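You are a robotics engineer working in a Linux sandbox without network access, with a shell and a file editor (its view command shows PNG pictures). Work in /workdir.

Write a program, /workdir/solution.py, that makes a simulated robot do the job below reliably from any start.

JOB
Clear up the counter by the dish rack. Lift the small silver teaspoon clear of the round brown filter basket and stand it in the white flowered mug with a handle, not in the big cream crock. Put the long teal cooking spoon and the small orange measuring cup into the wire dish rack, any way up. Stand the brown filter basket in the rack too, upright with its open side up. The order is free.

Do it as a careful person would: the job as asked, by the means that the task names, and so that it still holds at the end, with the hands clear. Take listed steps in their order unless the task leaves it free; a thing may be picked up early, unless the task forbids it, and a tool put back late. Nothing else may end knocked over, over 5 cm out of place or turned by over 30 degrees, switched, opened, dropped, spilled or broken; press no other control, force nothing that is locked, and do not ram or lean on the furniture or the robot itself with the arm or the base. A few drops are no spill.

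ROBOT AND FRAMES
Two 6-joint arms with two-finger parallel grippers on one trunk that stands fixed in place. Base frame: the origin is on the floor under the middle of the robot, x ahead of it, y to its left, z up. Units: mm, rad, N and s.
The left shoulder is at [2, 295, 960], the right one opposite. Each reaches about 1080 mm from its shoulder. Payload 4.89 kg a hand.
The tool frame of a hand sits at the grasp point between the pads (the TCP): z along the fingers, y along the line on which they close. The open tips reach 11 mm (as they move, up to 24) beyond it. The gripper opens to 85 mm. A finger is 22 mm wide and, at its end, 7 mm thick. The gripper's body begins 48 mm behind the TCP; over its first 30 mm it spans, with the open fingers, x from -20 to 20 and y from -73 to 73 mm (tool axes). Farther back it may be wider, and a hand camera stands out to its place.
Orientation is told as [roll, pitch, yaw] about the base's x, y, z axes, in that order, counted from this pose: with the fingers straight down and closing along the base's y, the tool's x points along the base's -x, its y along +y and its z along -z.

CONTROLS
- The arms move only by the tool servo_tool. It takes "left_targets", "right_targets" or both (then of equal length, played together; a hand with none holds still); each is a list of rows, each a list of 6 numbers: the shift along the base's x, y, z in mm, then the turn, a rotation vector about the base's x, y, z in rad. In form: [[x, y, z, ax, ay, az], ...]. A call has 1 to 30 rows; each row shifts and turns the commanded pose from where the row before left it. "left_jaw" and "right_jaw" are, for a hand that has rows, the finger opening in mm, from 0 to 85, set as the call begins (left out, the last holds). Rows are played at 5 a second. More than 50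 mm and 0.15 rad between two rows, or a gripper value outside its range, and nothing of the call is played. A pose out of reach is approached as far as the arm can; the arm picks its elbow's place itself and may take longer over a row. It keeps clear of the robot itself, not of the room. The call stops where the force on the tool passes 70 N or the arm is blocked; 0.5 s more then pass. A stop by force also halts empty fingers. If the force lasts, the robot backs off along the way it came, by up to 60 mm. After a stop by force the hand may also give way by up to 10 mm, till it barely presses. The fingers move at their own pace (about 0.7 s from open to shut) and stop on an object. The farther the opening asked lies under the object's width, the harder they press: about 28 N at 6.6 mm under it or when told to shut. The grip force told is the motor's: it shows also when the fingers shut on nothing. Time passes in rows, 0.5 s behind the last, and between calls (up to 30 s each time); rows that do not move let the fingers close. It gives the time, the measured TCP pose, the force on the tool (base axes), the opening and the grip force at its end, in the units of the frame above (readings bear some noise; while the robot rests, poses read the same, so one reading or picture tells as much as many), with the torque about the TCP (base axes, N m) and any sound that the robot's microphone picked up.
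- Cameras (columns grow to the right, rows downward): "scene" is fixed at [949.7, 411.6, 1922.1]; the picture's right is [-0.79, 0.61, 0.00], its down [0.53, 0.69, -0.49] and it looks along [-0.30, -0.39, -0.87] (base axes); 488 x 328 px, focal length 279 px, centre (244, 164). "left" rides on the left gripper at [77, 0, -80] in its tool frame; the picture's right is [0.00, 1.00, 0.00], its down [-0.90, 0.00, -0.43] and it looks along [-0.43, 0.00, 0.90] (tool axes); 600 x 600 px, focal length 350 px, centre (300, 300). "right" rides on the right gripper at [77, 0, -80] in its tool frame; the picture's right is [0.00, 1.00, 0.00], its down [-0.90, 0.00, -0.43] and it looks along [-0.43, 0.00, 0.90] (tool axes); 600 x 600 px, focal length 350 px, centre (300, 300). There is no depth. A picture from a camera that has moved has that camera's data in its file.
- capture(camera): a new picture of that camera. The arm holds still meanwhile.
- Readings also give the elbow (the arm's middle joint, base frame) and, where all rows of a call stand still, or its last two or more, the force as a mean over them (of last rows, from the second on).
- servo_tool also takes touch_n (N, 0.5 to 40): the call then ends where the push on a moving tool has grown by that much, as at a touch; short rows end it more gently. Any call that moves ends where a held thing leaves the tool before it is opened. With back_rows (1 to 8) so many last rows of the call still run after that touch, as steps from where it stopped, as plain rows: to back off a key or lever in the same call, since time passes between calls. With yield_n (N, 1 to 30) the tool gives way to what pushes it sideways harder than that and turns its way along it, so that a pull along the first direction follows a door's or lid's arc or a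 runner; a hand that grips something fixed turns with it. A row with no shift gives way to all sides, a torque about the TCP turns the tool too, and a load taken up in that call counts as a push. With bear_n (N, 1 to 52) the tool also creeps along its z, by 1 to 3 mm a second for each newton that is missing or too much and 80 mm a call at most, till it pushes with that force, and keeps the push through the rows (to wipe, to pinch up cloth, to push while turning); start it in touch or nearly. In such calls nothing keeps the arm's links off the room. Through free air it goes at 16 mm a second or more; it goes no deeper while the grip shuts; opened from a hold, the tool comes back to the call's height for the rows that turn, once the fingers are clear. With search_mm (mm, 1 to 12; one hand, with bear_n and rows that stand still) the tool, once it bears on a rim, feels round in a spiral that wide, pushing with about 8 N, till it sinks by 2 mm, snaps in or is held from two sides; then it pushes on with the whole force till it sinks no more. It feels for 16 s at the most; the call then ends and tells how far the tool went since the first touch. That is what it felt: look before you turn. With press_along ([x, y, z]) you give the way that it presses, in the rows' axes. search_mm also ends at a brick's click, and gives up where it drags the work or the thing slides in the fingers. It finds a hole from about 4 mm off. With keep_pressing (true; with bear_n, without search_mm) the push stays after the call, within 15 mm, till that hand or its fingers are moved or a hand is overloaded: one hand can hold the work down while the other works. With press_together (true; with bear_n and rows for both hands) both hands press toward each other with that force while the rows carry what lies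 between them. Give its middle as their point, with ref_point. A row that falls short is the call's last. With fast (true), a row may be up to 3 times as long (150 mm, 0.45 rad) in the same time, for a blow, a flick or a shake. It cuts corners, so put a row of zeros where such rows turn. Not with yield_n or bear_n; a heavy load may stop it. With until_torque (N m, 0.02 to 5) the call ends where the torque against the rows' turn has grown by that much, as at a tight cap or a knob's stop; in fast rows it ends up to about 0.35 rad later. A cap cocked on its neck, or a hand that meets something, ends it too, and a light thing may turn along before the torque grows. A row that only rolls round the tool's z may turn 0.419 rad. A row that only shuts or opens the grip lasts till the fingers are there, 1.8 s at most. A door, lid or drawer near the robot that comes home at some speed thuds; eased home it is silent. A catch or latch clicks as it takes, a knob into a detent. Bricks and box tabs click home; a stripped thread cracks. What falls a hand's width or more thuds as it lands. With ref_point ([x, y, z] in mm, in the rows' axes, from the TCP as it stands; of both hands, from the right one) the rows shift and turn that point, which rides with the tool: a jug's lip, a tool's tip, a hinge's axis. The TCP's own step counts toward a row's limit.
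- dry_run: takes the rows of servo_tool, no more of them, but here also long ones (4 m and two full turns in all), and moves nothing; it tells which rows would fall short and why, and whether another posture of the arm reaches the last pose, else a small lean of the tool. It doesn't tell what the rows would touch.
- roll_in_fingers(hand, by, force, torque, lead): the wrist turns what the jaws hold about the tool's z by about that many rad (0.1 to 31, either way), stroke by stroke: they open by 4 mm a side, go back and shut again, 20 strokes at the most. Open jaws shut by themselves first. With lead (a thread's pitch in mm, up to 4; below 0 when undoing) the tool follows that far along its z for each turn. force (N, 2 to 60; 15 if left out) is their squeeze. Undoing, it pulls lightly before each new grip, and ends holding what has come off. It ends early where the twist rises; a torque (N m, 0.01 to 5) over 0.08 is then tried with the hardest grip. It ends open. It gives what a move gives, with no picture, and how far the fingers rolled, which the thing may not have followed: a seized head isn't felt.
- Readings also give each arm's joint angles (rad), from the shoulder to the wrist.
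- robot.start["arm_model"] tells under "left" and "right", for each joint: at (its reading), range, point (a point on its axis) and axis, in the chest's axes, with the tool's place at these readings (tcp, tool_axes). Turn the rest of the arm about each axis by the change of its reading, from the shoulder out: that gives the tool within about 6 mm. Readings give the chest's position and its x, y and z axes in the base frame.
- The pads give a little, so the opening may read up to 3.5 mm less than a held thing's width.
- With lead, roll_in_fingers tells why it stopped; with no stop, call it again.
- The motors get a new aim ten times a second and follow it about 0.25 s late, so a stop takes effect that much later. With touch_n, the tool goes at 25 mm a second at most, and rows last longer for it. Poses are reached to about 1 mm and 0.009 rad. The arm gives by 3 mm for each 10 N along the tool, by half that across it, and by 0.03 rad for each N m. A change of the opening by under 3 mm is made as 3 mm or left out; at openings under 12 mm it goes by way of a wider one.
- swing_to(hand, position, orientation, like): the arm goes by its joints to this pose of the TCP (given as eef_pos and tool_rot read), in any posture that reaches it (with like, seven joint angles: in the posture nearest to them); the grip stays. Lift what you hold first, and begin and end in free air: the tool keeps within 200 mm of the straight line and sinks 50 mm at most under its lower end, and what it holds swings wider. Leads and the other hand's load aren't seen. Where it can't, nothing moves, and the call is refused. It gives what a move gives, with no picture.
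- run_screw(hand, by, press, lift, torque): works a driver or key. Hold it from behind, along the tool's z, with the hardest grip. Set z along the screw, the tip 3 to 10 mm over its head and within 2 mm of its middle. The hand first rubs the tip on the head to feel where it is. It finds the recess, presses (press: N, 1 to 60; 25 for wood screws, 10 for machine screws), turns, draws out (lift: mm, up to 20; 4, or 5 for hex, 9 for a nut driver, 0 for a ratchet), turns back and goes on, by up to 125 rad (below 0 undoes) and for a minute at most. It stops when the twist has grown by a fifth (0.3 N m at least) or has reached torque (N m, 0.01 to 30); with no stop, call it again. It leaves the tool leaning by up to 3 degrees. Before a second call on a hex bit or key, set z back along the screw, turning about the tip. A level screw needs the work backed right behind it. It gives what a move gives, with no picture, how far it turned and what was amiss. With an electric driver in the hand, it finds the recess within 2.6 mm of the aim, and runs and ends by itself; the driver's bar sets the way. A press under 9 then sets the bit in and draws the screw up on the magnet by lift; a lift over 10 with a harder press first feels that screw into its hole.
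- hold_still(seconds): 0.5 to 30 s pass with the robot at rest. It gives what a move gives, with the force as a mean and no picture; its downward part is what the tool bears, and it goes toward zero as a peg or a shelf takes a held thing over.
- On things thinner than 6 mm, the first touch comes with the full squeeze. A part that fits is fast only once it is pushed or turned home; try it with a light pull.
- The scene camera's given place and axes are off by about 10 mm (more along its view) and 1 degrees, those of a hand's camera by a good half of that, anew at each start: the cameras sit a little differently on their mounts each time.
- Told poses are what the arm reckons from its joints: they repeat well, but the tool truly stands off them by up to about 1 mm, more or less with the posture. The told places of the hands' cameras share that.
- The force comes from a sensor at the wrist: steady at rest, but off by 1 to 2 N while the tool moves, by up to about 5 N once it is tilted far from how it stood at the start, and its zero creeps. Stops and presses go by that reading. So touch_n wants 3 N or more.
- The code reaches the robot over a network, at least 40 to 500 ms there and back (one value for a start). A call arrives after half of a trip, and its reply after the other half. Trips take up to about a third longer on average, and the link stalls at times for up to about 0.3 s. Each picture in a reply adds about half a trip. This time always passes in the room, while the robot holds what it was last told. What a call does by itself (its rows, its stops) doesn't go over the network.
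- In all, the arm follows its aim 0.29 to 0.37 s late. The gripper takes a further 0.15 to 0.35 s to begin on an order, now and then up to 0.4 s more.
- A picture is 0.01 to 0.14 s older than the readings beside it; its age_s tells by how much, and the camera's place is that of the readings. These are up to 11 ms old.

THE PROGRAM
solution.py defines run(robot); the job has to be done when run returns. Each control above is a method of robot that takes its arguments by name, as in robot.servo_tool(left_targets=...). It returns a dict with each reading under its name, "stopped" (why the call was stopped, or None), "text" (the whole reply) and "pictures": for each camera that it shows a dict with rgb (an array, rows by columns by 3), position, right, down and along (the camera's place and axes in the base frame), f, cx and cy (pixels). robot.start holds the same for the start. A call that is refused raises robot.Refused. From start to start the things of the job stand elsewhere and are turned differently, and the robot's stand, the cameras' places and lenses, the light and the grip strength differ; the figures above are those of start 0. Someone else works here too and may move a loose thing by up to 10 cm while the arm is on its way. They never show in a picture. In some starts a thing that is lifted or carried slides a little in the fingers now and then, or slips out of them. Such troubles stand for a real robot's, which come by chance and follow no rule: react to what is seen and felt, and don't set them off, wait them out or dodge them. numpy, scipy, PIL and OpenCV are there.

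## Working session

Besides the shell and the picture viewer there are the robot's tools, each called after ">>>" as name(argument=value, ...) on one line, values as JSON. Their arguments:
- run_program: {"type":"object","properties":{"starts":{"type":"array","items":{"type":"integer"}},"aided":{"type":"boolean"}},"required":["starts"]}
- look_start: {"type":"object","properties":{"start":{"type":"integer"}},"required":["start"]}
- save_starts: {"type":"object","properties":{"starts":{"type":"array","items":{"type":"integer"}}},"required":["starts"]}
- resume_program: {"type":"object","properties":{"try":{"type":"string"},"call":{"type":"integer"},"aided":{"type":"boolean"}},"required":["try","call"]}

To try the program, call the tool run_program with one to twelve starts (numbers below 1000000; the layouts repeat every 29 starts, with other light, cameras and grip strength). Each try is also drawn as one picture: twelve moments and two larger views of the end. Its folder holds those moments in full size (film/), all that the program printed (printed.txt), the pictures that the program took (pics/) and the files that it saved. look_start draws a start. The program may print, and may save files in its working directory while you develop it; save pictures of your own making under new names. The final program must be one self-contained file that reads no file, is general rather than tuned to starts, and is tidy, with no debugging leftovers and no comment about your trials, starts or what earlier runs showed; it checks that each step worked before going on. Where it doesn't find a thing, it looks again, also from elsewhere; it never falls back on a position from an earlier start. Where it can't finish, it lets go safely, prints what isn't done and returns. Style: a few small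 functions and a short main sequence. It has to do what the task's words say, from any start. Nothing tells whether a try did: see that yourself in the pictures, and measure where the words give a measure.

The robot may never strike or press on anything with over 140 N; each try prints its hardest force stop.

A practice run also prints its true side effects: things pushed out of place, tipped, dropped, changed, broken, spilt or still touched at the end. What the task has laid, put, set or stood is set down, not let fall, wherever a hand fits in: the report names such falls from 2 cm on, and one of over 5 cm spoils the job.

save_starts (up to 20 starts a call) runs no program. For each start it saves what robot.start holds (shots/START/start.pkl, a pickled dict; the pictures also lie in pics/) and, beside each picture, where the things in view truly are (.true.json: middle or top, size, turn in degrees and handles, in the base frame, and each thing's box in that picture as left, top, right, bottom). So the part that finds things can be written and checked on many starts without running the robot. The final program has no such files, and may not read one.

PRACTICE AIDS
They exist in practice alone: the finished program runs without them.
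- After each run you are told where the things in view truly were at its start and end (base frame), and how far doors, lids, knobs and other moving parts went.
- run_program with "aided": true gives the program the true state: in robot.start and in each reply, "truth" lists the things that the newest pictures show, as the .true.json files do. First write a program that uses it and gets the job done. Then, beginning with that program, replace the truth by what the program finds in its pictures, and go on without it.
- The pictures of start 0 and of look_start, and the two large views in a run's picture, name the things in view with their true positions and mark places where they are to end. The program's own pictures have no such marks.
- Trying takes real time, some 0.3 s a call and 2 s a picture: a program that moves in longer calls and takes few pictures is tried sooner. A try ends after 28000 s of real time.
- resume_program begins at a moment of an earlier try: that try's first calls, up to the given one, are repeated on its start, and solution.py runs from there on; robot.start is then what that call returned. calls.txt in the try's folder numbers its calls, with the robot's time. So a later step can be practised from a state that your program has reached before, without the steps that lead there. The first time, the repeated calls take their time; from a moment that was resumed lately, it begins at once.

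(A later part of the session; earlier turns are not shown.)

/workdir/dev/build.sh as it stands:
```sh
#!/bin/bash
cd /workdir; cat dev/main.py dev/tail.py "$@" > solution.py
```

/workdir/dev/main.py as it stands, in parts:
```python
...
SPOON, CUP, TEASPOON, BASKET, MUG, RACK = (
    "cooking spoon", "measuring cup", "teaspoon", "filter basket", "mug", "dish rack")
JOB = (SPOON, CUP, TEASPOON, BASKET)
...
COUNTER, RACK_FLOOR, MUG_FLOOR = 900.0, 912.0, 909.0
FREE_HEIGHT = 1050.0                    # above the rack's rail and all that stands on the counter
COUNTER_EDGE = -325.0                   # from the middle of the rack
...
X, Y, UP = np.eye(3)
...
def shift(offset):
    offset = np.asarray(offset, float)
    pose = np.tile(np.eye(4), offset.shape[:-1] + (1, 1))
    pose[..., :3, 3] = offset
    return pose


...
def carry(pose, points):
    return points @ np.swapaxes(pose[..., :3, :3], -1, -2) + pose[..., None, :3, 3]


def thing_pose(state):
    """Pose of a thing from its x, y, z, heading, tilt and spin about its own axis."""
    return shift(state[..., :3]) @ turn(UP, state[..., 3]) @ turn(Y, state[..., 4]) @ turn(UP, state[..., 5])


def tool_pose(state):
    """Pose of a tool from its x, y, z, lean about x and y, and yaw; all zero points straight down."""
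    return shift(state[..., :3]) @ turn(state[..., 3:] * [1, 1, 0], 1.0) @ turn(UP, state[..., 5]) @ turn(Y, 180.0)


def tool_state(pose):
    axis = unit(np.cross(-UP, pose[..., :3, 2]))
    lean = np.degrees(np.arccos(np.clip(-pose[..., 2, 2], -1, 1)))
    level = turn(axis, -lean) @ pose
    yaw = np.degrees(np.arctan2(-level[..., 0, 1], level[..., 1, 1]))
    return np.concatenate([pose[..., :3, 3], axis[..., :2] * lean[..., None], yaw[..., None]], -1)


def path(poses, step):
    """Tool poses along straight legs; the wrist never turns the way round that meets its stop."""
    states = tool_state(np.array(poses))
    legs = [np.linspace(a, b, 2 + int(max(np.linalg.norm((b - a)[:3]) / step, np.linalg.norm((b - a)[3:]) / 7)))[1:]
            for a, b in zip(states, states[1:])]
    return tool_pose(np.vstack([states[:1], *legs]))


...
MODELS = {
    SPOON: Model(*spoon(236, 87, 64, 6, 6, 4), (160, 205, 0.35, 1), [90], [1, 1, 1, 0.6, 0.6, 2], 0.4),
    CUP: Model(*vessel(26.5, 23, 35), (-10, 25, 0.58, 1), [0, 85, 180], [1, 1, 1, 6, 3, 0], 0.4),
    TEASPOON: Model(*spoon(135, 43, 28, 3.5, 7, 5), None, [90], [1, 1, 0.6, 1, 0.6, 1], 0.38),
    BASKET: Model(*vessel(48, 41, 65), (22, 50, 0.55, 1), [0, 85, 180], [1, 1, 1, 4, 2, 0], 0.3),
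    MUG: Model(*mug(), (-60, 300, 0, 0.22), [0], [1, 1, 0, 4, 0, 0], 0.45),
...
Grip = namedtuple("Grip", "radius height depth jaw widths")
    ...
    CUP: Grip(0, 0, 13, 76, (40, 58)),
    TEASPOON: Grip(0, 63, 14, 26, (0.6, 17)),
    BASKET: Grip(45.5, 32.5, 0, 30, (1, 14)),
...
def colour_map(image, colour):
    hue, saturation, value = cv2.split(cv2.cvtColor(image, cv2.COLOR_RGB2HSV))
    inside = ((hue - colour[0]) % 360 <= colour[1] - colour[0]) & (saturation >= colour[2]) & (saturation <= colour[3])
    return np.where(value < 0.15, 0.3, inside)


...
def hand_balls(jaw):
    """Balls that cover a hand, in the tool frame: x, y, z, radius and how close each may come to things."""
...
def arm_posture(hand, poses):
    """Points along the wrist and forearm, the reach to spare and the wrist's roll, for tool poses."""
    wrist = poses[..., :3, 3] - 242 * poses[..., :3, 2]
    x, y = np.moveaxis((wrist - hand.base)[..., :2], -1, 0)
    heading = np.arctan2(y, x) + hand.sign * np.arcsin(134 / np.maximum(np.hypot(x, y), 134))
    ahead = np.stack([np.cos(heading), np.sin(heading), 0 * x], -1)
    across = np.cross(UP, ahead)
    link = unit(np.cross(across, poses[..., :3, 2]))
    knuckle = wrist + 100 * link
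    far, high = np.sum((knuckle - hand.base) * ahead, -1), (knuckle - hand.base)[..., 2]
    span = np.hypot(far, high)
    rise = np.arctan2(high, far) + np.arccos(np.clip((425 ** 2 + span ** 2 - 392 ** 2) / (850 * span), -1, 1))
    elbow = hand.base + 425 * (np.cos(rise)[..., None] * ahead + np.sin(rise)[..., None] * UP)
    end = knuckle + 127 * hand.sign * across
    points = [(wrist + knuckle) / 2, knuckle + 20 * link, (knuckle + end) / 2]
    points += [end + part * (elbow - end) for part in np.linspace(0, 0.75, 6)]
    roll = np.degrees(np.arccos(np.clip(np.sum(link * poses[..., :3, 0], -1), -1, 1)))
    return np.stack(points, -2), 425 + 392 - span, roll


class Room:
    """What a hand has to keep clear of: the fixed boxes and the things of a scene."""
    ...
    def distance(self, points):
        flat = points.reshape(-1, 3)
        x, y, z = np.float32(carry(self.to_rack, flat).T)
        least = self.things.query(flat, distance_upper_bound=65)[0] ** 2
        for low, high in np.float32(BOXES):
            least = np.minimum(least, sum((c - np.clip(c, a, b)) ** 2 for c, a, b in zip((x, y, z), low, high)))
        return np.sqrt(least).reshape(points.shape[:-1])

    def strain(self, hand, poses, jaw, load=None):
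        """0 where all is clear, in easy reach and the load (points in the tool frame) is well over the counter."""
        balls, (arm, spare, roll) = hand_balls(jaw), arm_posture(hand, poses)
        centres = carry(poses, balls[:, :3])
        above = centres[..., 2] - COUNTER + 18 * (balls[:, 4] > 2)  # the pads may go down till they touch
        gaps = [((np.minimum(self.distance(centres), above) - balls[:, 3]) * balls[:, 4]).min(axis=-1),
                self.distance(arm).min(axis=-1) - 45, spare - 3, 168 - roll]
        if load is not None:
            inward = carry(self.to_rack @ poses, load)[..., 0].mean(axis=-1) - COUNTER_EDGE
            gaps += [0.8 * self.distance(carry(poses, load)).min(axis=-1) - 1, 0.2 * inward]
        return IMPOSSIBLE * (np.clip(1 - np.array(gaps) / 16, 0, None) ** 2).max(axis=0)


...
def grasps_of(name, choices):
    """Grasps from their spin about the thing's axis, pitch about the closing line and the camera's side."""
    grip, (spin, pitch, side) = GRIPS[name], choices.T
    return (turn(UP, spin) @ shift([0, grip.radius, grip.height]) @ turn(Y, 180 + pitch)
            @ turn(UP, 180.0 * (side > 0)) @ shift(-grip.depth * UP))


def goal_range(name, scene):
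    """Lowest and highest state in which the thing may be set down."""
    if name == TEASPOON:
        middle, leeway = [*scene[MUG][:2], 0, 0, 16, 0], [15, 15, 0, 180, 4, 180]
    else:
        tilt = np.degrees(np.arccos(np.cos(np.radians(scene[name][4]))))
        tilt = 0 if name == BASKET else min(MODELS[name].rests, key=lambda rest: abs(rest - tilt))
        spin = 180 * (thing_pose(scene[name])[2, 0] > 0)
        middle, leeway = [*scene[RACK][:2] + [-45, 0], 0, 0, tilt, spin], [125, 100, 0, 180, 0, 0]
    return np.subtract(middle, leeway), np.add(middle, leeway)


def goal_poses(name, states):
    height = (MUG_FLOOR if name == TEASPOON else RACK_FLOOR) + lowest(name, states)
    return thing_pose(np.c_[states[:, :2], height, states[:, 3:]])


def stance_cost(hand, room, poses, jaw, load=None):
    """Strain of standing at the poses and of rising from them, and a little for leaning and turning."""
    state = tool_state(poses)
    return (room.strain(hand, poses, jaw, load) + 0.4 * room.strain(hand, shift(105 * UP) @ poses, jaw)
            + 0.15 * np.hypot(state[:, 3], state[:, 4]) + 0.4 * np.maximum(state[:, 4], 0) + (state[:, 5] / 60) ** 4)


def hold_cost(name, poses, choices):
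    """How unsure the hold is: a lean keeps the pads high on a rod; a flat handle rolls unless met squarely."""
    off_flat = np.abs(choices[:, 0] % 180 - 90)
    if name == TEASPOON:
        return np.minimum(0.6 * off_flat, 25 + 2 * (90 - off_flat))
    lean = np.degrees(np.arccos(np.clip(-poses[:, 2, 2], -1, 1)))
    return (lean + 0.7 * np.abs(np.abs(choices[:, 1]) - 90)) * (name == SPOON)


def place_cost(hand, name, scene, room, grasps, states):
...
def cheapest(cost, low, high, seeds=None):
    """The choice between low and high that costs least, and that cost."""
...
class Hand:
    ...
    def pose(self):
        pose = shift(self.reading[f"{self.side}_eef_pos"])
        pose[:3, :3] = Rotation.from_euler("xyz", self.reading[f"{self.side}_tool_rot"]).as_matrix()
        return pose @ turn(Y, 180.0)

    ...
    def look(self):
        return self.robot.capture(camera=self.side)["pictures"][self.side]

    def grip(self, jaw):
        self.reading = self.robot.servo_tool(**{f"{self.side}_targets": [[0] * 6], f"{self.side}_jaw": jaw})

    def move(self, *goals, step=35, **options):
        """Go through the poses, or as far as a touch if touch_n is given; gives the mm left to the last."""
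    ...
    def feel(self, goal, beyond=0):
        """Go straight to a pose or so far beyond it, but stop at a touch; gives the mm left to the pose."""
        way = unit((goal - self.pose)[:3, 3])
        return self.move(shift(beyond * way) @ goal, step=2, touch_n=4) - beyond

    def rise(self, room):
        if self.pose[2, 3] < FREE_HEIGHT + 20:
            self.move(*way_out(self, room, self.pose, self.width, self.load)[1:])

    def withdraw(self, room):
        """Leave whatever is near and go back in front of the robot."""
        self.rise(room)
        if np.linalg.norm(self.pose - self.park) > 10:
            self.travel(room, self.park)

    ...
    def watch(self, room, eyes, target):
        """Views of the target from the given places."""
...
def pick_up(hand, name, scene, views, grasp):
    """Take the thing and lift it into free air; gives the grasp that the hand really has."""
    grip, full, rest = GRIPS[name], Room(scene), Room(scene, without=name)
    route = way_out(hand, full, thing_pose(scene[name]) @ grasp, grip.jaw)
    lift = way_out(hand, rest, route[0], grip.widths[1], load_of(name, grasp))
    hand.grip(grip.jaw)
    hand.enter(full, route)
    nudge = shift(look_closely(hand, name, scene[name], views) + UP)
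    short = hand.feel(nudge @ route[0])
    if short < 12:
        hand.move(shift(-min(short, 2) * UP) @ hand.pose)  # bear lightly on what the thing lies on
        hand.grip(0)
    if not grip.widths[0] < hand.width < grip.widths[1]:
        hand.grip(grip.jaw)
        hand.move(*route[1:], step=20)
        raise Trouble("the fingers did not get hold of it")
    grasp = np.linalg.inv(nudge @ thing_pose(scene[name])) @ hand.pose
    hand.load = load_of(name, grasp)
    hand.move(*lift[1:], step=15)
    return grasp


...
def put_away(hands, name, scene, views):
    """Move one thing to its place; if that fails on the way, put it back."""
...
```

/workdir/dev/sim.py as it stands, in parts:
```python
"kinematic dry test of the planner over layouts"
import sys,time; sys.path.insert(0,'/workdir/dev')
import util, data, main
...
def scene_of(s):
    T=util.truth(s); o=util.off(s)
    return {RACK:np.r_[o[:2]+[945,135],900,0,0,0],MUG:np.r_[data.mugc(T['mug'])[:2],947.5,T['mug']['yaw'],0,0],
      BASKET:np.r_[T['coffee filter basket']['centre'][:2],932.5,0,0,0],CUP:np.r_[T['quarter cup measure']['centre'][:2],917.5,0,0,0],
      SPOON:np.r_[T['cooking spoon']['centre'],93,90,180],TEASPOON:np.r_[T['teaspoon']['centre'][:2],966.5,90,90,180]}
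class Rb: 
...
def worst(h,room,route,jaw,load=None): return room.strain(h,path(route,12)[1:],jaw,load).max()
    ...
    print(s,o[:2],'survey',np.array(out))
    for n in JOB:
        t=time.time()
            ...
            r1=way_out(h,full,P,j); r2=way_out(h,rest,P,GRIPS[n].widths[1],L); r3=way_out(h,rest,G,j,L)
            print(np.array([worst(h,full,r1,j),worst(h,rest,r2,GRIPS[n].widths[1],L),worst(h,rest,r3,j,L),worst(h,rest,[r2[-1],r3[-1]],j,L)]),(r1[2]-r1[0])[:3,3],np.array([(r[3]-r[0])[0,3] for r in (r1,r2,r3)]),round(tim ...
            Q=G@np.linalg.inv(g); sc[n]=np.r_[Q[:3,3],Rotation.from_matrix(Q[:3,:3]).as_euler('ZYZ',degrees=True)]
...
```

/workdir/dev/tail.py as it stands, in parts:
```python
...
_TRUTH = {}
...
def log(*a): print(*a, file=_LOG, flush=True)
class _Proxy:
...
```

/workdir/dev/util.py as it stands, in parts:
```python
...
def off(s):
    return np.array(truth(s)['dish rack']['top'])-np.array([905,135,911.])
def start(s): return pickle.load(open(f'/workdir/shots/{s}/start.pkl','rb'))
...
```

View /tmp/a.png

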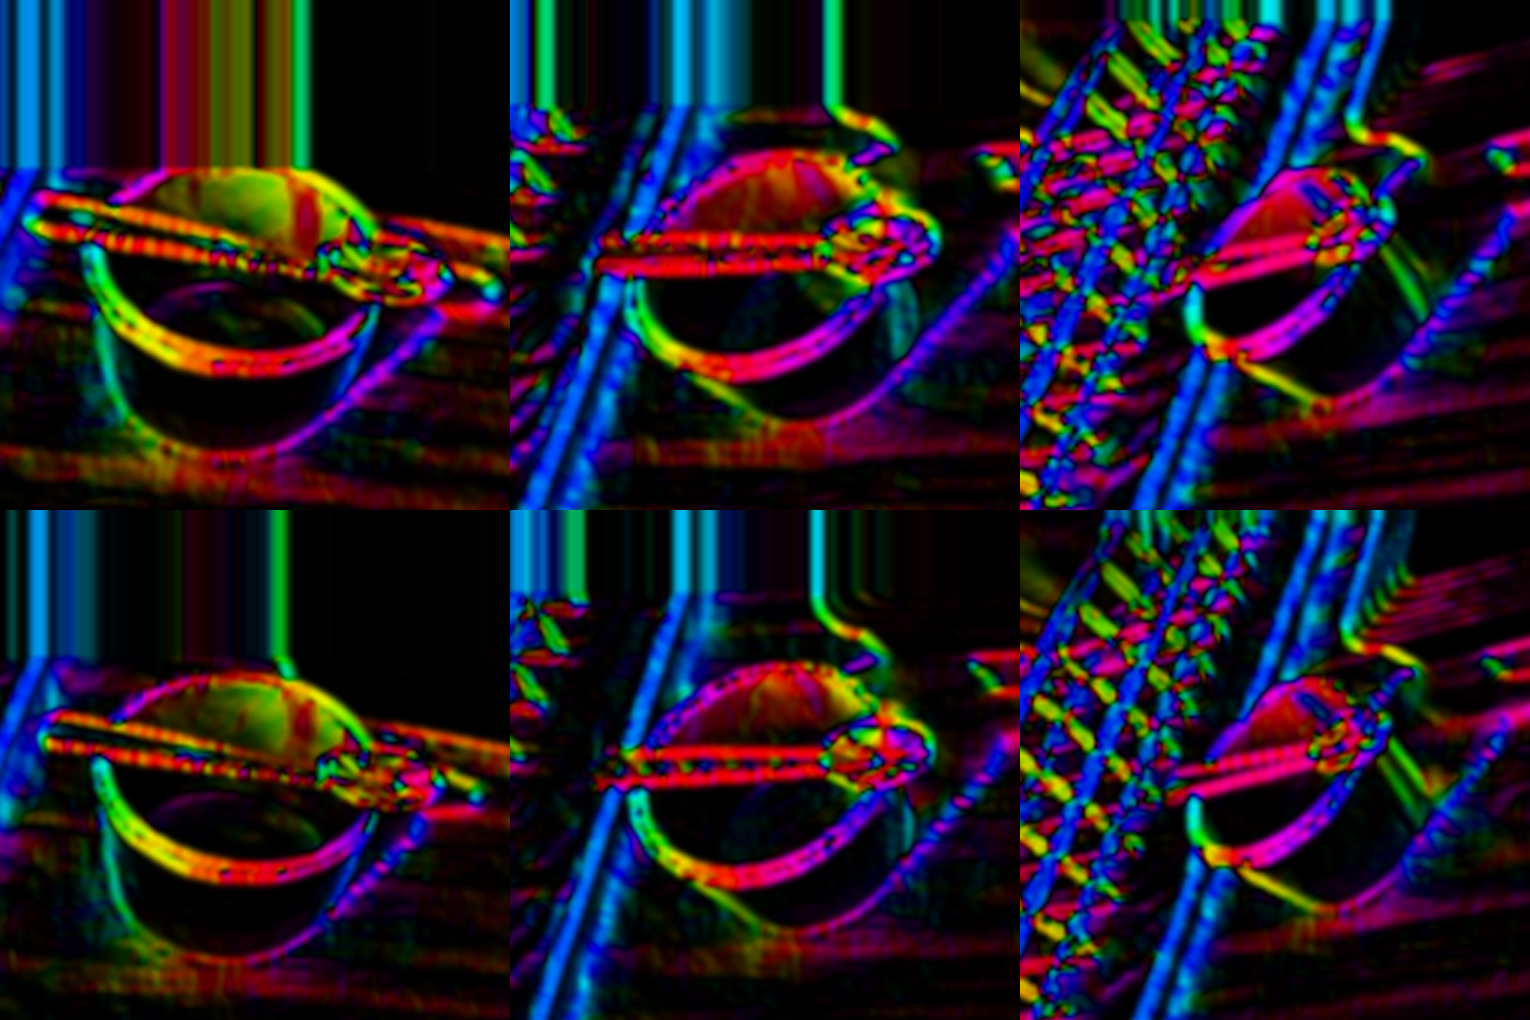

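View /workdir/runs/011_start0/film.png

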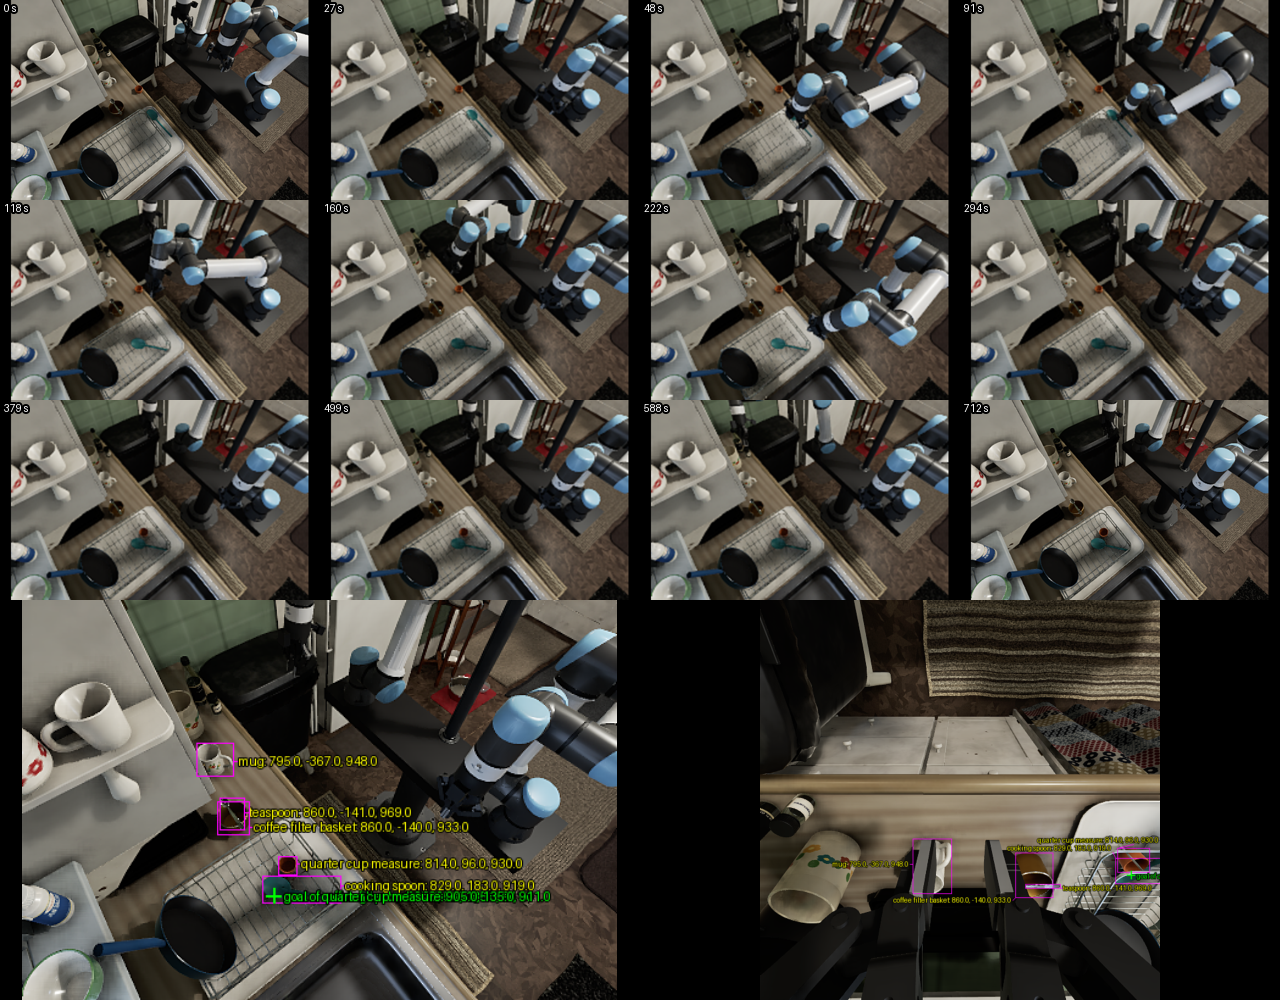

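```bash
cd /workdir && python3 - <<'EOF'
s=open('dev/main.py').read()
def rep(a,b,n=1):
    global s
    assert s.count(a)==n,(s.count(a),a); s=s.replace(a,b)
rep('''                self.distance(arm).min(axis=-1) - 45, spare - 3, 168 - roll]
        if load is not None:
            inward = carry(self.to_rack @ poses, load)[..., 0].mean(axis=-1) - COUNTER_EDGE
            gaps += [0.8 * self.distance(carry(poses, load)).min(axis=-1) - 1, 0.2 * inward]
''','''                self.distance(arm).min(axis=-1) - 45, arm[..., 2].min(axis=-1) - COUNTER - 75, spare - 3, 168 - roll]
        if load is not None:  # it may start or end in touch with something, so it never rules a pose out
            inward = carry(self.to_rack @ poses, load)[..., 0].mean(axis=-1) - COUNTER_EDGE
            gaps += [0.8 * self.distance(carry(poses, load)).min(axis=-1) + 0.1, np.maximum(0.2 * inward, 0.1)]
''')
rep("return np.minimum(0.6 * off_flat, 25 + 2 * (90 - off_flat))","return np.minimum(20 + 0.8 * off_flat, 4 * (90 - off_flat))")
rep('''        if self.pose[2, 3] < FREE_HEIGHT + 20:
''','''        if carry(self.pose, hand_balls(self.width)[:, :3] if self.load is None else self.load)[:, 2].min() < FREE_HEIGHT - 10:
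''')
open('dev/main.py','w').write(s)
EOF
(python3 -W ignore dev/sim.py 0 9 2 > /tmp/s1 &  python3 -W ignore dev/sim.py 16 11 25 > /tmp/s2; wait); cat /tmp/s1 /tmp/s2 | grep -i -E 'teasp|TROU' | cut -c1-170; ls runs/011_start0/pics | sed -n 40,50p; grep -c . runs/007_start3/log.txt; head -12 runs/007_start3/log.txt | cut -c1-140
```

```text
   teaspoon 65 [857. -77. 980.  -5. -11.  90.] [ 824. -376. 1036.   -6.  -68.   -1.] [0. 0.] [  0.  12.   0. 166.] [-9.  4. 44.] [-20. -20.   0.] 9.4
   teaspoon 84 [851. -78. 977.  -1. -40.  90.] [ 861. -380. 1035.  -33.  -65.  -20.] [0. 0.] [ 0. 12. 18.  0.] [-29.   1.  35.] [   0.    0. -110.] 10.5
   teaspoon 75 [848. -80. 973.   9. -59.  94.] [ 778. -349. 1033.  -78.  -31.  -59.] [1. 0.] [ 0. 12.  0.  0.] [-39.  -6.  22.] [-20.   0.   0.] 11.7
   teaspoon 47 [859. -73. 980. -19.  -6.  89.] [ 696. -369. 1040.  -14.  -54.  -17.] [0. 1.] [ 0. 12.  1. 35.] [-5. 15. 42.] [-20. -20.   0.] 10.4
   teaspoon 77 [848. -80. 974.   9. -59.  94.] [ 750. -420. 1034.  -83.  -17.  -70.] [1. 0.] [ 0. 12.  0.  0.] [-39.  -6.  23.] [-20.   0.   0.] 10.6
   teaspoon 77 [848. -80. 974.   9. -59.  94.] [ 698. -342. 1033.  -77.  -35.  -56.] [1. 2.] [ 0. 12.  2.  2.] [-38.  -6.  23.] [-20.   0.   0.] 12.0
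045_right.png
048_right.json
048_right.png
055_left.json
055_left.png
067_left.json
067_left.png
069_left.json
069_left.png
072_left.json
072_left.png
35
move 4.6 [688.8, 96.0, 955.0] [0.309, -0.299, -1.613] F [0.0, -1.1, 0.8] w 24.1 0.0  []
move 7.9 [688.7, 96.0, 934.0] [0.309, -0.299, -1.613] F [0.7, -1.0, 1.6] w 24.1 0.2 stopped in row 14 (left hand): the force on the tool cha
grip 0 9.2 [688.7, 96.0, 933.9] [0.309, -0.299, -1.613] F [0.7, -0.7, 0.4] w 11.9 35.7  []
move 11.2 [681.9, 95.7, 1063.8] [0.309, -0.299, -1.613] F [0.4, -0.9, -0.6] w 11.9 35.7  []
move 15.8 [899.5, 209.8, 957.0] [0.314, -0.304, -0.098] F [0.4, -0.2, -0.9] w 11.9 35.9  []
move 18.7 [899.8, 210.0, 941.9] [0.314, -0.304, -0.098] F [-0.4, -0.2, 0.3] w 11.9 36.1 stopped in row 11 (left hand): the force on the tool
grip 26 20.1 [899.8, 209.5, 941.9] [0.314, -0.297, -0.098] F [0.8, 0.4, 2.2] w 26.3 0.1  []
move 21.8 [898.4, 209.5, 1075.8] [0.314, -0.302, -0.093] F [0.5, 0.3, 0.0] w 26.3 0.1  []
move 25.2 [549.9, 300.8, 1149.9] [0.0, -0.178, -0.002] F [0.2, -0.6, 0.6] w 26.3 0.1  []
move 28.8 [674.4, -205.2, 985.5] [-0.004, -0.433, 0.0] F [-0.5, 0.6, 2.7] w 78.5 0.0  []
move 30.0 [674.6, -205.0, 936.0] [0.006, -0.443, -0.003] F [-0.4, 0.8, 2.8] w 78.5 0.1  []
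grip 0 32.0 [674.6, -205.0, 936.2] [0.006, -0.443, -0.003] F [-0.4, 1.0, 3.0] w 53.3 35.5  []
```

```bash
cd /workdir && cat > /tmp/t2.py <<'EOF'
import sys; sys.path.insert(0,'/workdir/dev')
from sim import *
for s in map(int,sys.argv[1:]):
    sc=scene_of(s); rb=Rb(s); h=Hand(rb,'right'); o=np.r_[util.off(s),0,0,0]; n=TEASPOON
    del sc[CUP],sc[SPOON]
    full,rest=Room(sc),Room(sc,n); print(s,o[:2],sc[MUG][:2]-o[:2])
    for side in (-1,1):
      for al in (15,25,35,45):
        row=[]
        for ph in (0,5,10):
            best=None
            for sp in (0,180):
              for sg in (1,-1):
                for sg2 in (1,-1):
                  g=grasps_of(n,np.array([[sp+sg2*ph,sg*(90-al),side]],float))[0]; P=thing_pose(sc[n])@g
                  if P[2,2]<0 and P[0,2]>-1e-3 and abs(tool_state(P)[5]-90*side)<45: best=g,P
            if best is None:
              for sp in (0,180):
                for sg in (1,-1):
                  for sg2 in (1,-1):
                    g=grasps_of(n,np.array([[sp+sg2*ph,sg*(90-al),-side]],float))[0]; P=thing_pose(sc[n])@g
                    if P[2,2]<0 and P[0,2]>-1e-3 and abs(tool_state(P)[5]-90*side)<45: best=g,P
            g,P=best
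            row+=[full.strain(h,P,26),full.strain(h,shift(80*UP-20*X)@P,26)]
            if ph==0: b,c=cheapest(lambda st:place_cost(h,n,sc,rest,g,st),*goal_range(n,sc)); G=goal_poses(n,b[None])[0]@g
        print('  ',side*90,al,np.array(row),round(c),tool_state(G)-o)
EOF
(python3 -W ignore /tmp/t2.py 0 9 16 > /tmp/s1 &  python3 -W ignore /tmp/t2.py 11 25 > /tmp/s2; wait); cat /tmp/s1 /tmp/s2
```

```text
0 [0. 0.] [ 809. -381.]
   -90 15 [426. 801.  52. 220.   0.   2.] 13 [ 791. -375. 1040.   64.   -0.  -80.]
   -90 25 [1009. 1510.  362.  681.   41.  178.] 11 [ 788. -377. 1042.   56.   -0.  -77.]
   -90 35 [1824. 2401.  960. 1387.  376.  650.] 10 [ 787. -381. 1043.  -47.   -0.   76.]
   -90 45 [2886. 3482. 1876. 2361. 1089. 1456.] 7 [ 787. -375. 1045.   35.   -0.  -72.]
   90 15 [426. 801.  52. 220.   0.   2.] 9 [ 826. -383. 1038.   -5.  -57.   -5.]
   90 25 [1009. 1510.  362.  681.   41.  178.] 7 [ 827. -379. 1040.    6.  -47.    7.]
   90 35 [1824. 2401.  960. 1387.  376.  650.] 6 [ 829. -381. 1042.    1.  -37.    1.]
   90 45 [2886. 3482. 1876. 2361. 1089. 1456.] 4 [ 831. -381. 1043.    0.  -27.    1.]
9 [ 50. -50.] [ 846. -383.]
   -90 15 [1204. 1711.  436.  756.   53.  188.] 16 [ 821. -380. 1038.  -68.  -20.   92.]
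   -90 25 [1922. 2492.  946. 1353.  319.  561.] 15 [ 819. -385. 1041.   60.  -17.  -89.]
   -90 35 [2793. 3378. 1664. 2114.  835. 1148.] 13 [ 818. -386. 1043.   50.  -15.  -88.]
   -90 45 [3839. 4386. 2622. 3069. 1646. 1988.] 12 [ 818. -387. 1045.   41.  -15.  -89.]
   90 15 [1204. 1711.  436.  756.   53.  188.] 9 [ 858. -383. 1039.   -0.  -60.   -0.]
   90 25 [1922. 2492.  946. 1353.  319.  561.] 8 [ 858. -383. 1042.    0.  -50.    0.]
   90 35 [2793. 3378. 1664. 2114.  835. 1148.] 6 [ 852. -399. 1043.  -11.  -40.  -24.]
   90 45 [3839. 4386. 2622. 3069. 1646. 1988.] 5 [ 857. -390. 1046.   -0.  -32.   -6.]
16 [-50. -50.] [ 677. -364.]
   -90 15 [0. 1. 0. 0. 0. 0.] 18 [ 685. -347. 1039.   59.   -0.  -90.]
   -90 25 [1. 9. 1. 0. 5. 0.] 16 [ 684. -345. 1041.   49.    0.  -90.]
   -90 35 [ 87.  64. 117.   0. 178.   0.] 15 [ 684. -387. 1042.  -38.    0.   90.]
   -90 45 [369. 293. 413.  43. 446.   0.] 13 [ 684. -387. 1044.  -29.    0.   90.]
   90 15 [0. 0. 0. 0. 0. 0.] 10 [ 696. -365. 1039.   -1.  -59.   -1.]
   90 25 [13.  9. 14.  0. 19.  0.] 9 [ 698. -365. 1041.   -1.  -49.   -1.]
   90 35 [ 87.  64. 117.   0. 178.   0.] 7 [ 699. -365. 1043.   -1.  -39.   -2.]
   90 45 [369. 293. 413.  43. 446.   0.] 6 [ 701. -365. 1044.   -1.  -29.   -1.]
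11 [50.  0.] [ 736. -415.]
   -90 15 [2246. 2910. 1145. 1627.  419.  718.] 13 [ 722. -424. 1039.  -62.   -0.   81.]
   -90 25 [3359. 4094. 2035. 2609. 1052. 1461.] 11 [ 721. -425. 1041.  -52.   -0.   80.]
   -90 35 [4674. 5420. 3194. 3809. 2009. 2485.] 9 [ 717. -407. 1043.   43.   -0.  -77.]
   -90 45 [6214. 6911. 4663. 5264. 3348. 3841.] 7 [ 715. -408. 1045.   34.   -0.  -73.]
   90 15 [2246. 2910. 1145. 1627.  419.  718.] 9 [ 753. -417. 1038.   -6.  -57.   -6.]
   90 25 [3359. 4094. 2035. 2609. 1052. 1461.] 7 [ 754. -419. 1040.   -9.  -47.  -11.]
   90 35 [4674. 5420. 3194. 3809. 2009. 2485.] 6 [ 756. -413. 1042.    4.  -37.    7.]
   90 45 [6214. 6911. 4663. 5264. 3348. 3841.] 4 [ 758. -417. 1043.   -2.  -27.   -5.]
25 [ 0. 50.] [ 676. -345.]
   -90 15 [1241. 1823.  487.  872.   82.  269.] 19 [ 683. -364. 1039.  -58.   -0.   90.]
   -90 25 [2277. 2991. 1243. 1782.  527.  886.] 17 [ 683. -363. 1042.  -50.   -0.   90.]
   -90 35 [3601. 4384. 2357. 2998. 1384. 1874.] 16 [ 683. -366. 1043.  -40.    0.   90.]
   -90 45 [5226. 6012. 3864. 4546. 2715. 3283.] 14 [ 683. -369. 1044.  -28.    0.   90.]
   90 15 [1241. 1823.  487.  872.   82.  269.] 11 [ 695. -341. 1039.   11.  -57.   14.]
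   90 25 [2277. 2991. 1243. 1782.  527.  886.] 9 [ 696. -346. 1041.   -3.  -50.   -4.]
   90 35 [3601. 4384. 2357. 2998. 1384. 1874.] 8 [ 698. -346. 1043.   -2.  -39.   -3.]
   90 45 [5226. 6012. 3864. 4546. 2715. 3283.] 6 [ 699. -346. 1045.   -2.  -30.   -3.]
```

```bash
cd /workdir && python3 - <<'EOF'
s=open('dev/main.py').read()
def rep(a,b,n=1):
    global s
    assert s.count(a)==n,(s.count(a),a); s=s.replace(a,b)
rep('"""Points along the wrist and forearm, the reach to spare and the wrist\'s roll, for tool poses."""',
    '"""Points along the wrist and forearm, and how much reach, roll or bend of the wrist is left, for tool poses."""')
rep('''    return np.stack(points, -2), 425 + 392 - span, roll
''','''    bend = np.degrees(np.arccos(np.abs(np.sum(across * poses[..., :3, 2], -1)).clip(0, 1)))
    return np.stack(points, -2), np.min([814 - span, 168 - roll, bend - 20], axis=0)
''')
rep("balls, (arm, spare, roll) = hand_balls","balls, (arm, spare) = hand_balls")
rep("COUNTER - 75, spare - 3, 168 - roll]","COUNTER - 75, spare]")
rep("return np.minimum(20 + 0.8 * off_flat, 4 * (90 - off_flat))","return np.minimum(0.02 * off_flat ** 2, 30 + 0.2 * (90 - off_flat) ** 2)")
rep("[*scene[MUG][:2], 0, 0, 16, 0], [15, 15, 0, 180, 4, 180]","[*scene[MUG][:2], 0, 0, 20, 0], [20, 20, 0, 180, 8, 180]")
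rep("TEASPOON: Grip(0, 63, 14, 26","TEASPOON: Grip(0, 63, 9, 26")
open('dev/main.py','w').write(s)
EOF
(python3 -W ignore dev/sim.py 0 9 2 > /tmp/s1 &  python3 -W ignore dev/sim.py 16 11 25 > /tmp/s2; wait); cat /tmp/s1 /tmp/s2 | grep -i -E 'teasp|TROU' | cut -c1-170
cat > dev/exp1.py <<'EOF'
def _scene(robot):
    T={t['name']:t for t in robot.start['truth']}; m=T['mug']; a=np.radians(m['yaw'])
    o=np.array(T['dish rack']['top'])-[905,135,911.]
    return {RACK:np.r_[o[:2]+[945,135],900,0,0,0],MUG:np.r_[np.array(m['centre'][:2])-19.5*np.array([np.cos(a),np.sin(a)]),947.5,m['yaw'],0,0],
      BASKET:np.r_[T['coffee filter basket']['centre'][:2],932.5,0,0,0],CUP:np.r_[T['quarter cup measure']['centre'][:2],917.5,0,0,0],
      SPOON:np.r_[T['cooking spoon']['centre'],93,90,180],TEASPOON:np.r_[T['teaspoon']['centre'][:2]+np.array([0,-1]),967.5,90,90,180]}
def run(robot):
    r=_Proxy(robot); L=Hand(r,'left'); R=Hand(r,'right'); sc=_scene(robot); H=[L,R]
    def spot():
        im=L.look()['rgb'][:345]; m=colour_map(cv2.GaussianBlur(np.float32(im)/255,(0,0),.8),MODELS[SPOON].colour)==1
        m=cv2.morphologyEx(np.uint8(m),cv2.MORPH_OPEN,np.ones((5,5))); n,lab,st,ce=cv2.connectedComponentsWithStats(m)
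        if n<2: return None
        k=1+st[1:,4].argmax(); return ce[k].round(2).tolist(),int(st[k,4])
    for ph in (19,15,12,9):
        L.look(); c=np.array(_TRUTH[SPOON]['centre'] if SPOON in _TRUTH else sc[SPOON][:3])
        P=tool_pose(np.array([0,0,0,0,-ph,-87.])); P=shift(c+[0.5,-10,-1]-16*P[:3,2])@P
        L.grip(21); L.move(shift([-20,0,140])@P) if ph==19 else None
        L.move(P@shift(-45*UP),step=8,touch_n=6); sh=L.feel(P); L.move(shift(-2*UP)@L.pose); L.grip(0); G=L.pose
        log('PHI',ph,'short',sh); L.load=np.zeros((1,3))
        try:
            L.move(shift([-2,0,15])@G); A=L.pose
            for i in range(4):
                log('   spot',spot()); L.move(*[shift(d)@A for d in ([0,40,0],[0,0,0],[0,-30,3],[0,0,0])*2],step=15)
            log('   spot',spot()); L.feel(G)
        except Trouble as e: log('TROUBLE',e)
        L.load=None; L.grip(21); L.move(L.pose@shift(-60*UP))
    L.withdraw(Room(sc)); R.move(R.park)
    globals()['look_closely']=lambda *a:np.zeros(3)
    def chk(hand,other,scene,grasp):
        t=(hand.pose[:3,3]+scene[MUG][:3])/2; other.watch(Room(scene,without=TEASPOON),t+np.array([[-290,260,150],[-210,400,200]]),t)
        log('held',_TRUTH.get(TEASPOON),(hand.pose@np.linalg.inv(grasp))[:3,2:].T); return grasp
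    globals()['check_over_mug']=chk
    try: put_away(H,TEASPOON,sc,[])
    except Trouble as e: log('TROUBLE',e)
    for h in H: h.withdraw(Room(sc,without=TEASPOON))
EOF
dev/build.sh dev/exp1.py
```

```text
   teaspoon 75 [858. -77. 975.  -5. -11.  90.] [ 829. -381. 1034.  -19.  -65.  -13.] [0. 0.] [  0.  12.   0. 215.] [-9.  4. 44.] [-20. -20.   0.] 9.2
   teaspoon 78 [854. -78. 973.  -0. -39.  90.] [ 864. -386. 1034.  -26.  -68.  -18.] [2. 1.] [ 0. 12. 17.  0.] [-28.   0.  35.] [ -20.    0. -110.] 10.4
   teaspoon 68 [853. -79. 972.   5. -51.  92.] [ 781. -360. 1031.  -52.  -54.  -42.] [4. 7.] [ 0. 12.  6.  0.] [-35.  -4.  28.] [0. 0. 0.] 9.9
   teaspoon 61 [859. -76. 975. -12.  -7.  89.] [ 700. -369. 1036.  -17.  -60.  -17.] [0. 1.] [  0.  15.   1. 127.] [-6.  9. 44.] [-20. -20.   0.] 10.5
   teaspoon 72 [853. -79. 973.   4. -47.  92.] [ 752. -429. 1031.  -60.  -44.  -50.] [2. 5.] [ 0. 12.  4.  0.] [-33.  -3.  31.] [0. 0. 0.] 10.7
   teaspoon 73 [854. -78. 973.   2. -43.  91.] [ 698. -349. 1032.  -46.  -58.  -34.] [2. 3.] [ 0. 12.  3.  3.] [-31.  -2.  33.] [-20.   0.   0.] 10.6
```

```bash
cd /workdir && cat > /tmp/t2.py <<'EOF'
import sys; sys.path.insert(0,'/workdir/dev')
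from sim import *
for s in map(int,sys.argv[1:]):
    sc=scene_of(s); rb=Rb(s); h=Hand(rb,'right'); o=np.r_[util.off(s),0,0,0]; n=TEASPOON
    del sc[CUP],sc[SPOON]
    full,rest=Room(sc),Room(sc,n); print(s,o[:2],sc[MUG][:2]-o[:2])
    for side in (90,-90):
      for ph in (55,62):
        for al in (-10,0,10,20):
            C=np.array([[sp+a*ph,b*(90-al),c] for sp in (0,180) for a in (1,-1) for b in (1,-1) for c in (1,-1)],float)
            g=grasps_of(n,C); P=thing_pose(sc[n])@g
            k=np.flatnonzero((P[:,2,2]<0)&(P[:,0,2]>0)&(np.abs(tool_state(P)[:,5]-side)<45))[0]; g,P=g[k],P[k]
            b,c=cheapest(lambda st:place_cost(h,n,sc,rest,g,st),*goal_range(n,sc)); G=goal_poses(n,b[None])[0]@g
            print('  ',side,ph,al,tool_state(P)-o,np.array([full.strain(h,P,26),arm_posture(h,P)[0][:,2].min()]),round(c),tool_state(G)-o,b[4].round(),arm_posture(h,G)[0][:,2].min().round())
EOF
(python3 -W ignore /tmp/t2.py 0 > /tmp/s1 &  python3 -W ignore /tmp/t2.py 25 > /tmp/s2; wait); cat /tmp/s1 /tmp/s2
```

```text
0 [0. 0.] [ 809. -381.]
   90 55 -10 [853. -80. 972.  12. -54.  95.] [  18. 1009.] 41 [ 828. -358. 1025.   38.  -64.   34.] 26.0 982.0
   90 55 0 [853. -78. 972.  -0. -55.  90.] [  92. 1014.] 12 [ 822. -369. 1034.   36.  -65.   32.] 16.0 990.0
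   90 55 10 [853. -76. 972. -12. -54.  85.] [ 462. 1016.] 10 [ 824. -378. 1037.    2.  -66.    4.] 14.0 1026.0
   90 55 20 [853. -75. 971. -23. -52.  80.] [ 577. 1016.] 8 [ 825. -377. 1038.    0.  -56.    3.] 14.0 1074.0
   90 62 -10 [852. -80. 971.  12. -61.  96.] [ 86. 976.] 42 [ 831. -362. 1025.   36.  -65.   31.] 26.0 982.0
   90 62 0 [852. -78. 971.  -0. -62.  90.] [113. 980.] 12 [ 822. -371. 1034.   36.  -65.   30.] 16.0 990.0
   90 62 10 [852. -76. 971. -12. -61.  84.] [497. 981.] 10 [ 824. -381. 1037.  -15.  -65.  -11.] 14.0 1025.0
   90 62 20 [853. -75. 970. -24. -59.  78.] [577. 980.] 8 [ 824. -377. 1038.    5.  -56.    7.] 14.0 1074.0
   -90 55 -10 [853. -80. 972.  12. -54. -85.] [ 198. 1009.] 55 [ 821. -405. 1026.  -61.  -43.  122.] 25.0 983.0
   -90 55 0 [853. -78. 972.  -0. -55. -90.] [ 217. 1014.] 30 [ 807. -401. 1033.  -59.  -46.  118.] 18.0 988.0
   -90 55 10 [853. -76. 972. -12. -54. -95.] [  49. 1016.] 16 [ 798. -364. 1035.   64.    0.  -85.] 17.0 1172.0
   -90 55 20 [ 853.  -75.  971.  -23.  -52. -100.] [ 397. 1016.] 11 [ 783. -375. 1035.   61.   -0.  -73.] 18.0 1182.0
   -90 62 -10 [852. -80. 971.  12. -61. -84.] [479. 976.] 56 [ 824. -404. 1026.  -61.  -44.  123.] 25.0 983.0
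   -90 62 0 [852. -78. 971.  -0. -62. -90.] [264. 980.] 29 [ 809. -400. 1034.  -59.  -46.  119.] 17.0 989.0
   -90 62 10 [852. -76. 971. -12. -61. -96.] [ 95. 981.] 16 [ 798. -363. 1035.   64.   -0.  -86.] 17.0 1172.0
   -90 62 20 [ 853.  -75.  970.  -24.  -59. -102.] [572. 980.] 12 [ 787. -373. 1036.   60.   -0.  -77.] 16.0 1186.0
25 [ 0. 50.] [ 676. -345.]
   90 55 -10 [853. -80. 972.  12. -54.  95.] [  18. 1009.] 37 [ 696. -364. 1026.  -52.  -54.  -44.] 25.0 983.0
   90 55 0 [853. -78. 972.  -0. -55.  90.] [  92. 1015.] 14 [ 698. -343. 1034.  -47.  -58.  -33.] 16.0 989.0
   90 55 10 [853. -76. 972. -12. -54.  85.] [ 462. 1018.] 12 [ 696. -344. 1037.  -35.  -56.  -31.] 14.0 1034.0
   90 55 20 [853. -75. 971. -23. -52.  80.] [ 577. 1019.] 10 [ 696. -345. 1038.  -33.  -46.  -35.] 13.0 1085.0
   90 62 -10 [852. -80. 971.  12. -61.  96.] [ 83. 976.] 37 [ 699. -361. 1026.  -51.  -55.  -42.] 25.0 983.0
   90 62 0 [852. -78. 971.  -0. -62.  90.] [113. 980.] 14 [ 697. -345. 1035.  -48.  -57.  -37.] 15.0 989.0
   90 62 10 [852. -76. 971. -12. -61.  84.] [497. 982.] 12 [ 695. -344. 1037.  -34.  -57.  -30.] 13.0 1030.0
   90 62 20 [853. -75. 970. -24. -59.  78.] [577. 983.] 10 [ 695. -348. 1038.  -28.  -48.  -32.] 14.0 1084.0
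   -90 55 -10 [853. -80. 972.  12. -54. -85.] [ 198. 1009.] 33 [ 674. -368. 1030.  -75.   25.   73.] 20.0 1121.0
   -90 55 0 [853. -78. 972.  -0. -55. -90.] [ 217. 1015.] 27 [ 684. -366. 1035.  -73.   21.   76.] 15.0 1140.0
   -90 55 10 [853. -76. 972. -12. -54. -95.] [  49. 1018.] 20 [ 679. -325. 1035.   63.    4.  -84.] 17.0 1174.0
   -90 55 20 [ 853.  -75.  971.  -23.  -52. -100.] [ 397. 1019.] 17 [ 685. -328. 1038.   55.   -0.  -90.] 15.0 1196.0
   -90 62 -10 [852. -80. 971.  12. -61. -84.] [479. 976.] 34 [ 672. -367. 1030.  -76.   24.   72.] 20.0 1121.0
   -90 62 0 [852. -78. 971.  -0. -62. -90.] [264. 980.] 27 [ 682. -366. 1034.  -72.   19.   76.] 16.0 1144.0
   -90 62 10 [852. -76. 971. -12. -61. -96.] [ 95. 982.] 20 [ 683. -327. 1036.   64.    6.  -85.] 16.0 1172.0
   -90 62 20 [ 853.  -75.  970.  -24.  -59. -102.] [572. 983.] 17 [ 682. -362. 1039.  -59.    0.   85.] 12.0 1185.0
```

```bash
cd /workdir && python3 - <<'EOF'
s=open('dev/main.py').read()
def rep(a,b,n=1):
    global s
    assert s.count(a)==n,(s.count(a),a); s=s.replace(a,b)
rep("return np.minimum(0.02 * off_flat ** 2, 30 + 0.2 * (90 - off_flat) ** 2)","return np.minimum(15 + 0.06 * off_flat ** 2, 0.15 * (90 - off_flat) ** 2)")
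rep("TEASPOON: Grip(0, 63, 9, 26","TEASPOON: Grip(0, 63, 12, 26")
rep("if short < 12:","if short < 14:")
open('dev/main.py','w').write(s)
t=open('dev/sim.py').read()
t=t.replace("worst(h,rest,[r2[-1],r3[-1]],j,L)]),","min(worst(h,rest,[r2[-1],d@r2[-1],d@r3[-1],r3[-1]],j,L) for d in [shift([-b,0,u]) for b in (0,60,140) for u in (0,50)])]),")
t=t.replace("for n in JOB:","for n in [n for n in JOB if n[:2] in os.environ.get('N','co me te fi')]:").replace("import sys,time","import sys,time,os")
open('dev/sim.py','w').write(t)
EOF
export N=te; (python3 -W ignore dev/sim.py 0 9 2 1 4 > /tmp/s1 &  python3 -W ignore dev/sim.py 16 11 25 19 5 > /tmp/s2; wait); cat /tmp/s1 /tmp/s2 | grep -i -E 'teasp|TROU' | cut -c1-170; dev/build.sh dev/exp1.py
```

```text
   teaspoon 39 [858. -77. 978.  -5. -11.  90.] [ 826. -376. 1035.   -5.  -68.   -1.] [0. 0.] [ 0. 12.  0.  0.] [-9.  4. 44.] [-20. -20.   0.] 10.0
   teaspoon 60 [857. -77. 978.  -3. -16.  90.] [ 864. -380. 1035.  -22.  -67.  -13.] [0. 0.] [ 0. 12. 19.  4.] [-12.   2.  43.] [ -55.  -20. -110.] 9.3
   teaspoon 56 [857. -78. 978.  -2. -14.  90.] [ 778. -337. 1035.   11.  -70.   14.] [0. 0.] [ 0. 12.  0.  0.] [-11.   2.  44.] [-55. -55.   0.] 10.4
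   teaspoon 26 [859. -75. 978. -16.  -7.  89.] [ 781. -392. 1037.   -7.  -56.   -4.] [0. 0.] [ 0. 12.  0.  0.] [-6. 12. 43.] [-20. -20.   0.] 10.3
   teaspoon 28 [858. -76. 978.  -8.  -8.  89.] [ 780. -386. 1036.    6.  -65.    8.] [0. 0.] [ 0. 12.  0.  0.] [-6.  6. 44.] [-20. -20.   0.] 9.9
   teaspoon 27 [859. -75. 978. -16.  -7.  89.] [ 698. -368. 1038.  -16.  -56.  -17.] [0. 1.] [ 0. 12.  1. 51.] [-6. 12. 43.] [-20. -20.   0.] 10.1
   teaspoon 81 [856. -78. 978.  -2. -19.  90.] [ 752. -411. 1035.   -6.  -71.   -1.] [0. 0.] [ 0. 12.  0.  4.] [-15.   2.  42.] [-55. -20.   0.] 9.5
   teaspoon 58 [857. -78. 978.  -2. -14.  90.] [ 695. -346. 1036.  -24.  -68.  -20.] [0. 2.] [ 0. 12.  2.  2.] [-11.   2.  44.] [-55. -55.   0.] 9.2
   teaspoon 82 [856. -79. 978.  -2. -19.  90.] [ 803. -367. 1035.  -10.  -70.   -2.] [0. 0.] [ 0. 12.  0.  0.] [-14.   2.  43.] [-55. -20.   0.] 10.6
   teaspoon 57 [857. -78. 978.  -3. -15.  90.] [ 856. -346. 1035.  -14.  -69.   -7.] [0. 0.] [ 0. 12.  0.  0.] [-11.   2.  43.] [-55. -20. -20.] 9.7
```

```bash
cd /workdir && python3 - <<'EOF'
s=open('dev/main.py').read()
def rep(a,b,n=1):
    global s
    assert s.count(a)==n,(s.count(a),a); s=s.replace(a,b)
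rep("np.min([814 - span,","np.min([1.5 * (814 - span),")
rep("shift(105 * UP) @ poses, jaw)","shift([-30, 0, 95]) @ poses, jaw)")
open('dev/main.py','w').write(s)
EOF
export N=te; (python3 -W ignore dev/sim.py 0 9 2 > /tmp/s1 &  python3 -W ignore dev/sim.py 11 25 19 > /tmp/s2; wait); cat /tmp/s1 /tmp/s2 | grep -i -E 'teasp|TROU' | cut -c1-170; dev/build.sh dev/exp1.py
```

```text
   teaspoon 21 [859. -77. 978.  -7.  -5.  90.] [ 826. -382. 1036.  -12.  -64.   -9.] [0. 0.] [14. 25.  0.  0.] [-4.  6. 44.] [-55. -55.   0.] 9.6
   teaspoon 30 [858. -77. 978.  -4.  -9.  90.] [ 864. -382. 1035.  -14.  -67.   -8.] [0. 0.] [ 5. 52. 19.  0.] [-7.  3. 44.] [ -55.  -55. -110.] 10.1
   teaspoon 28 [858. -77. 978.  -4.  -8.  90.] [ 780. -341. 1035.    3.  -69.    6.] [0. 0.] [ 3. 35.  0.  0.] [-7.  3. 44.] [-55. -55.   0.] 9.5
   teaspoon 41 [857. -78. 978.  -2. -12.  90.] [ 754. -413. 1035.  -15.  -69.   -8.] [0. 0.] [ 0. 65.  0.  0.] [-9.  2. 44.] [-55. -55.   0.] 9.6
   teaspoon 31 [858. -77. 978.  -4.  -9.  90.] [ 696. -344. 1036.  -15.  -69.  -10.] [0. 2.] [ 2. 32.  2.  2.] [-7.  3. 44.] [-55. -55.   0.] 9.6
   teaspoon 41 [857. -78. 978.  -3. -12.  90.] [ 803. -369. 1035.   -2.  -70.    3.] [0. 0.] [ 0. 64.  0.  0.] [-10.   2.  44.] [-55. -55.   0.] 9.4
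```

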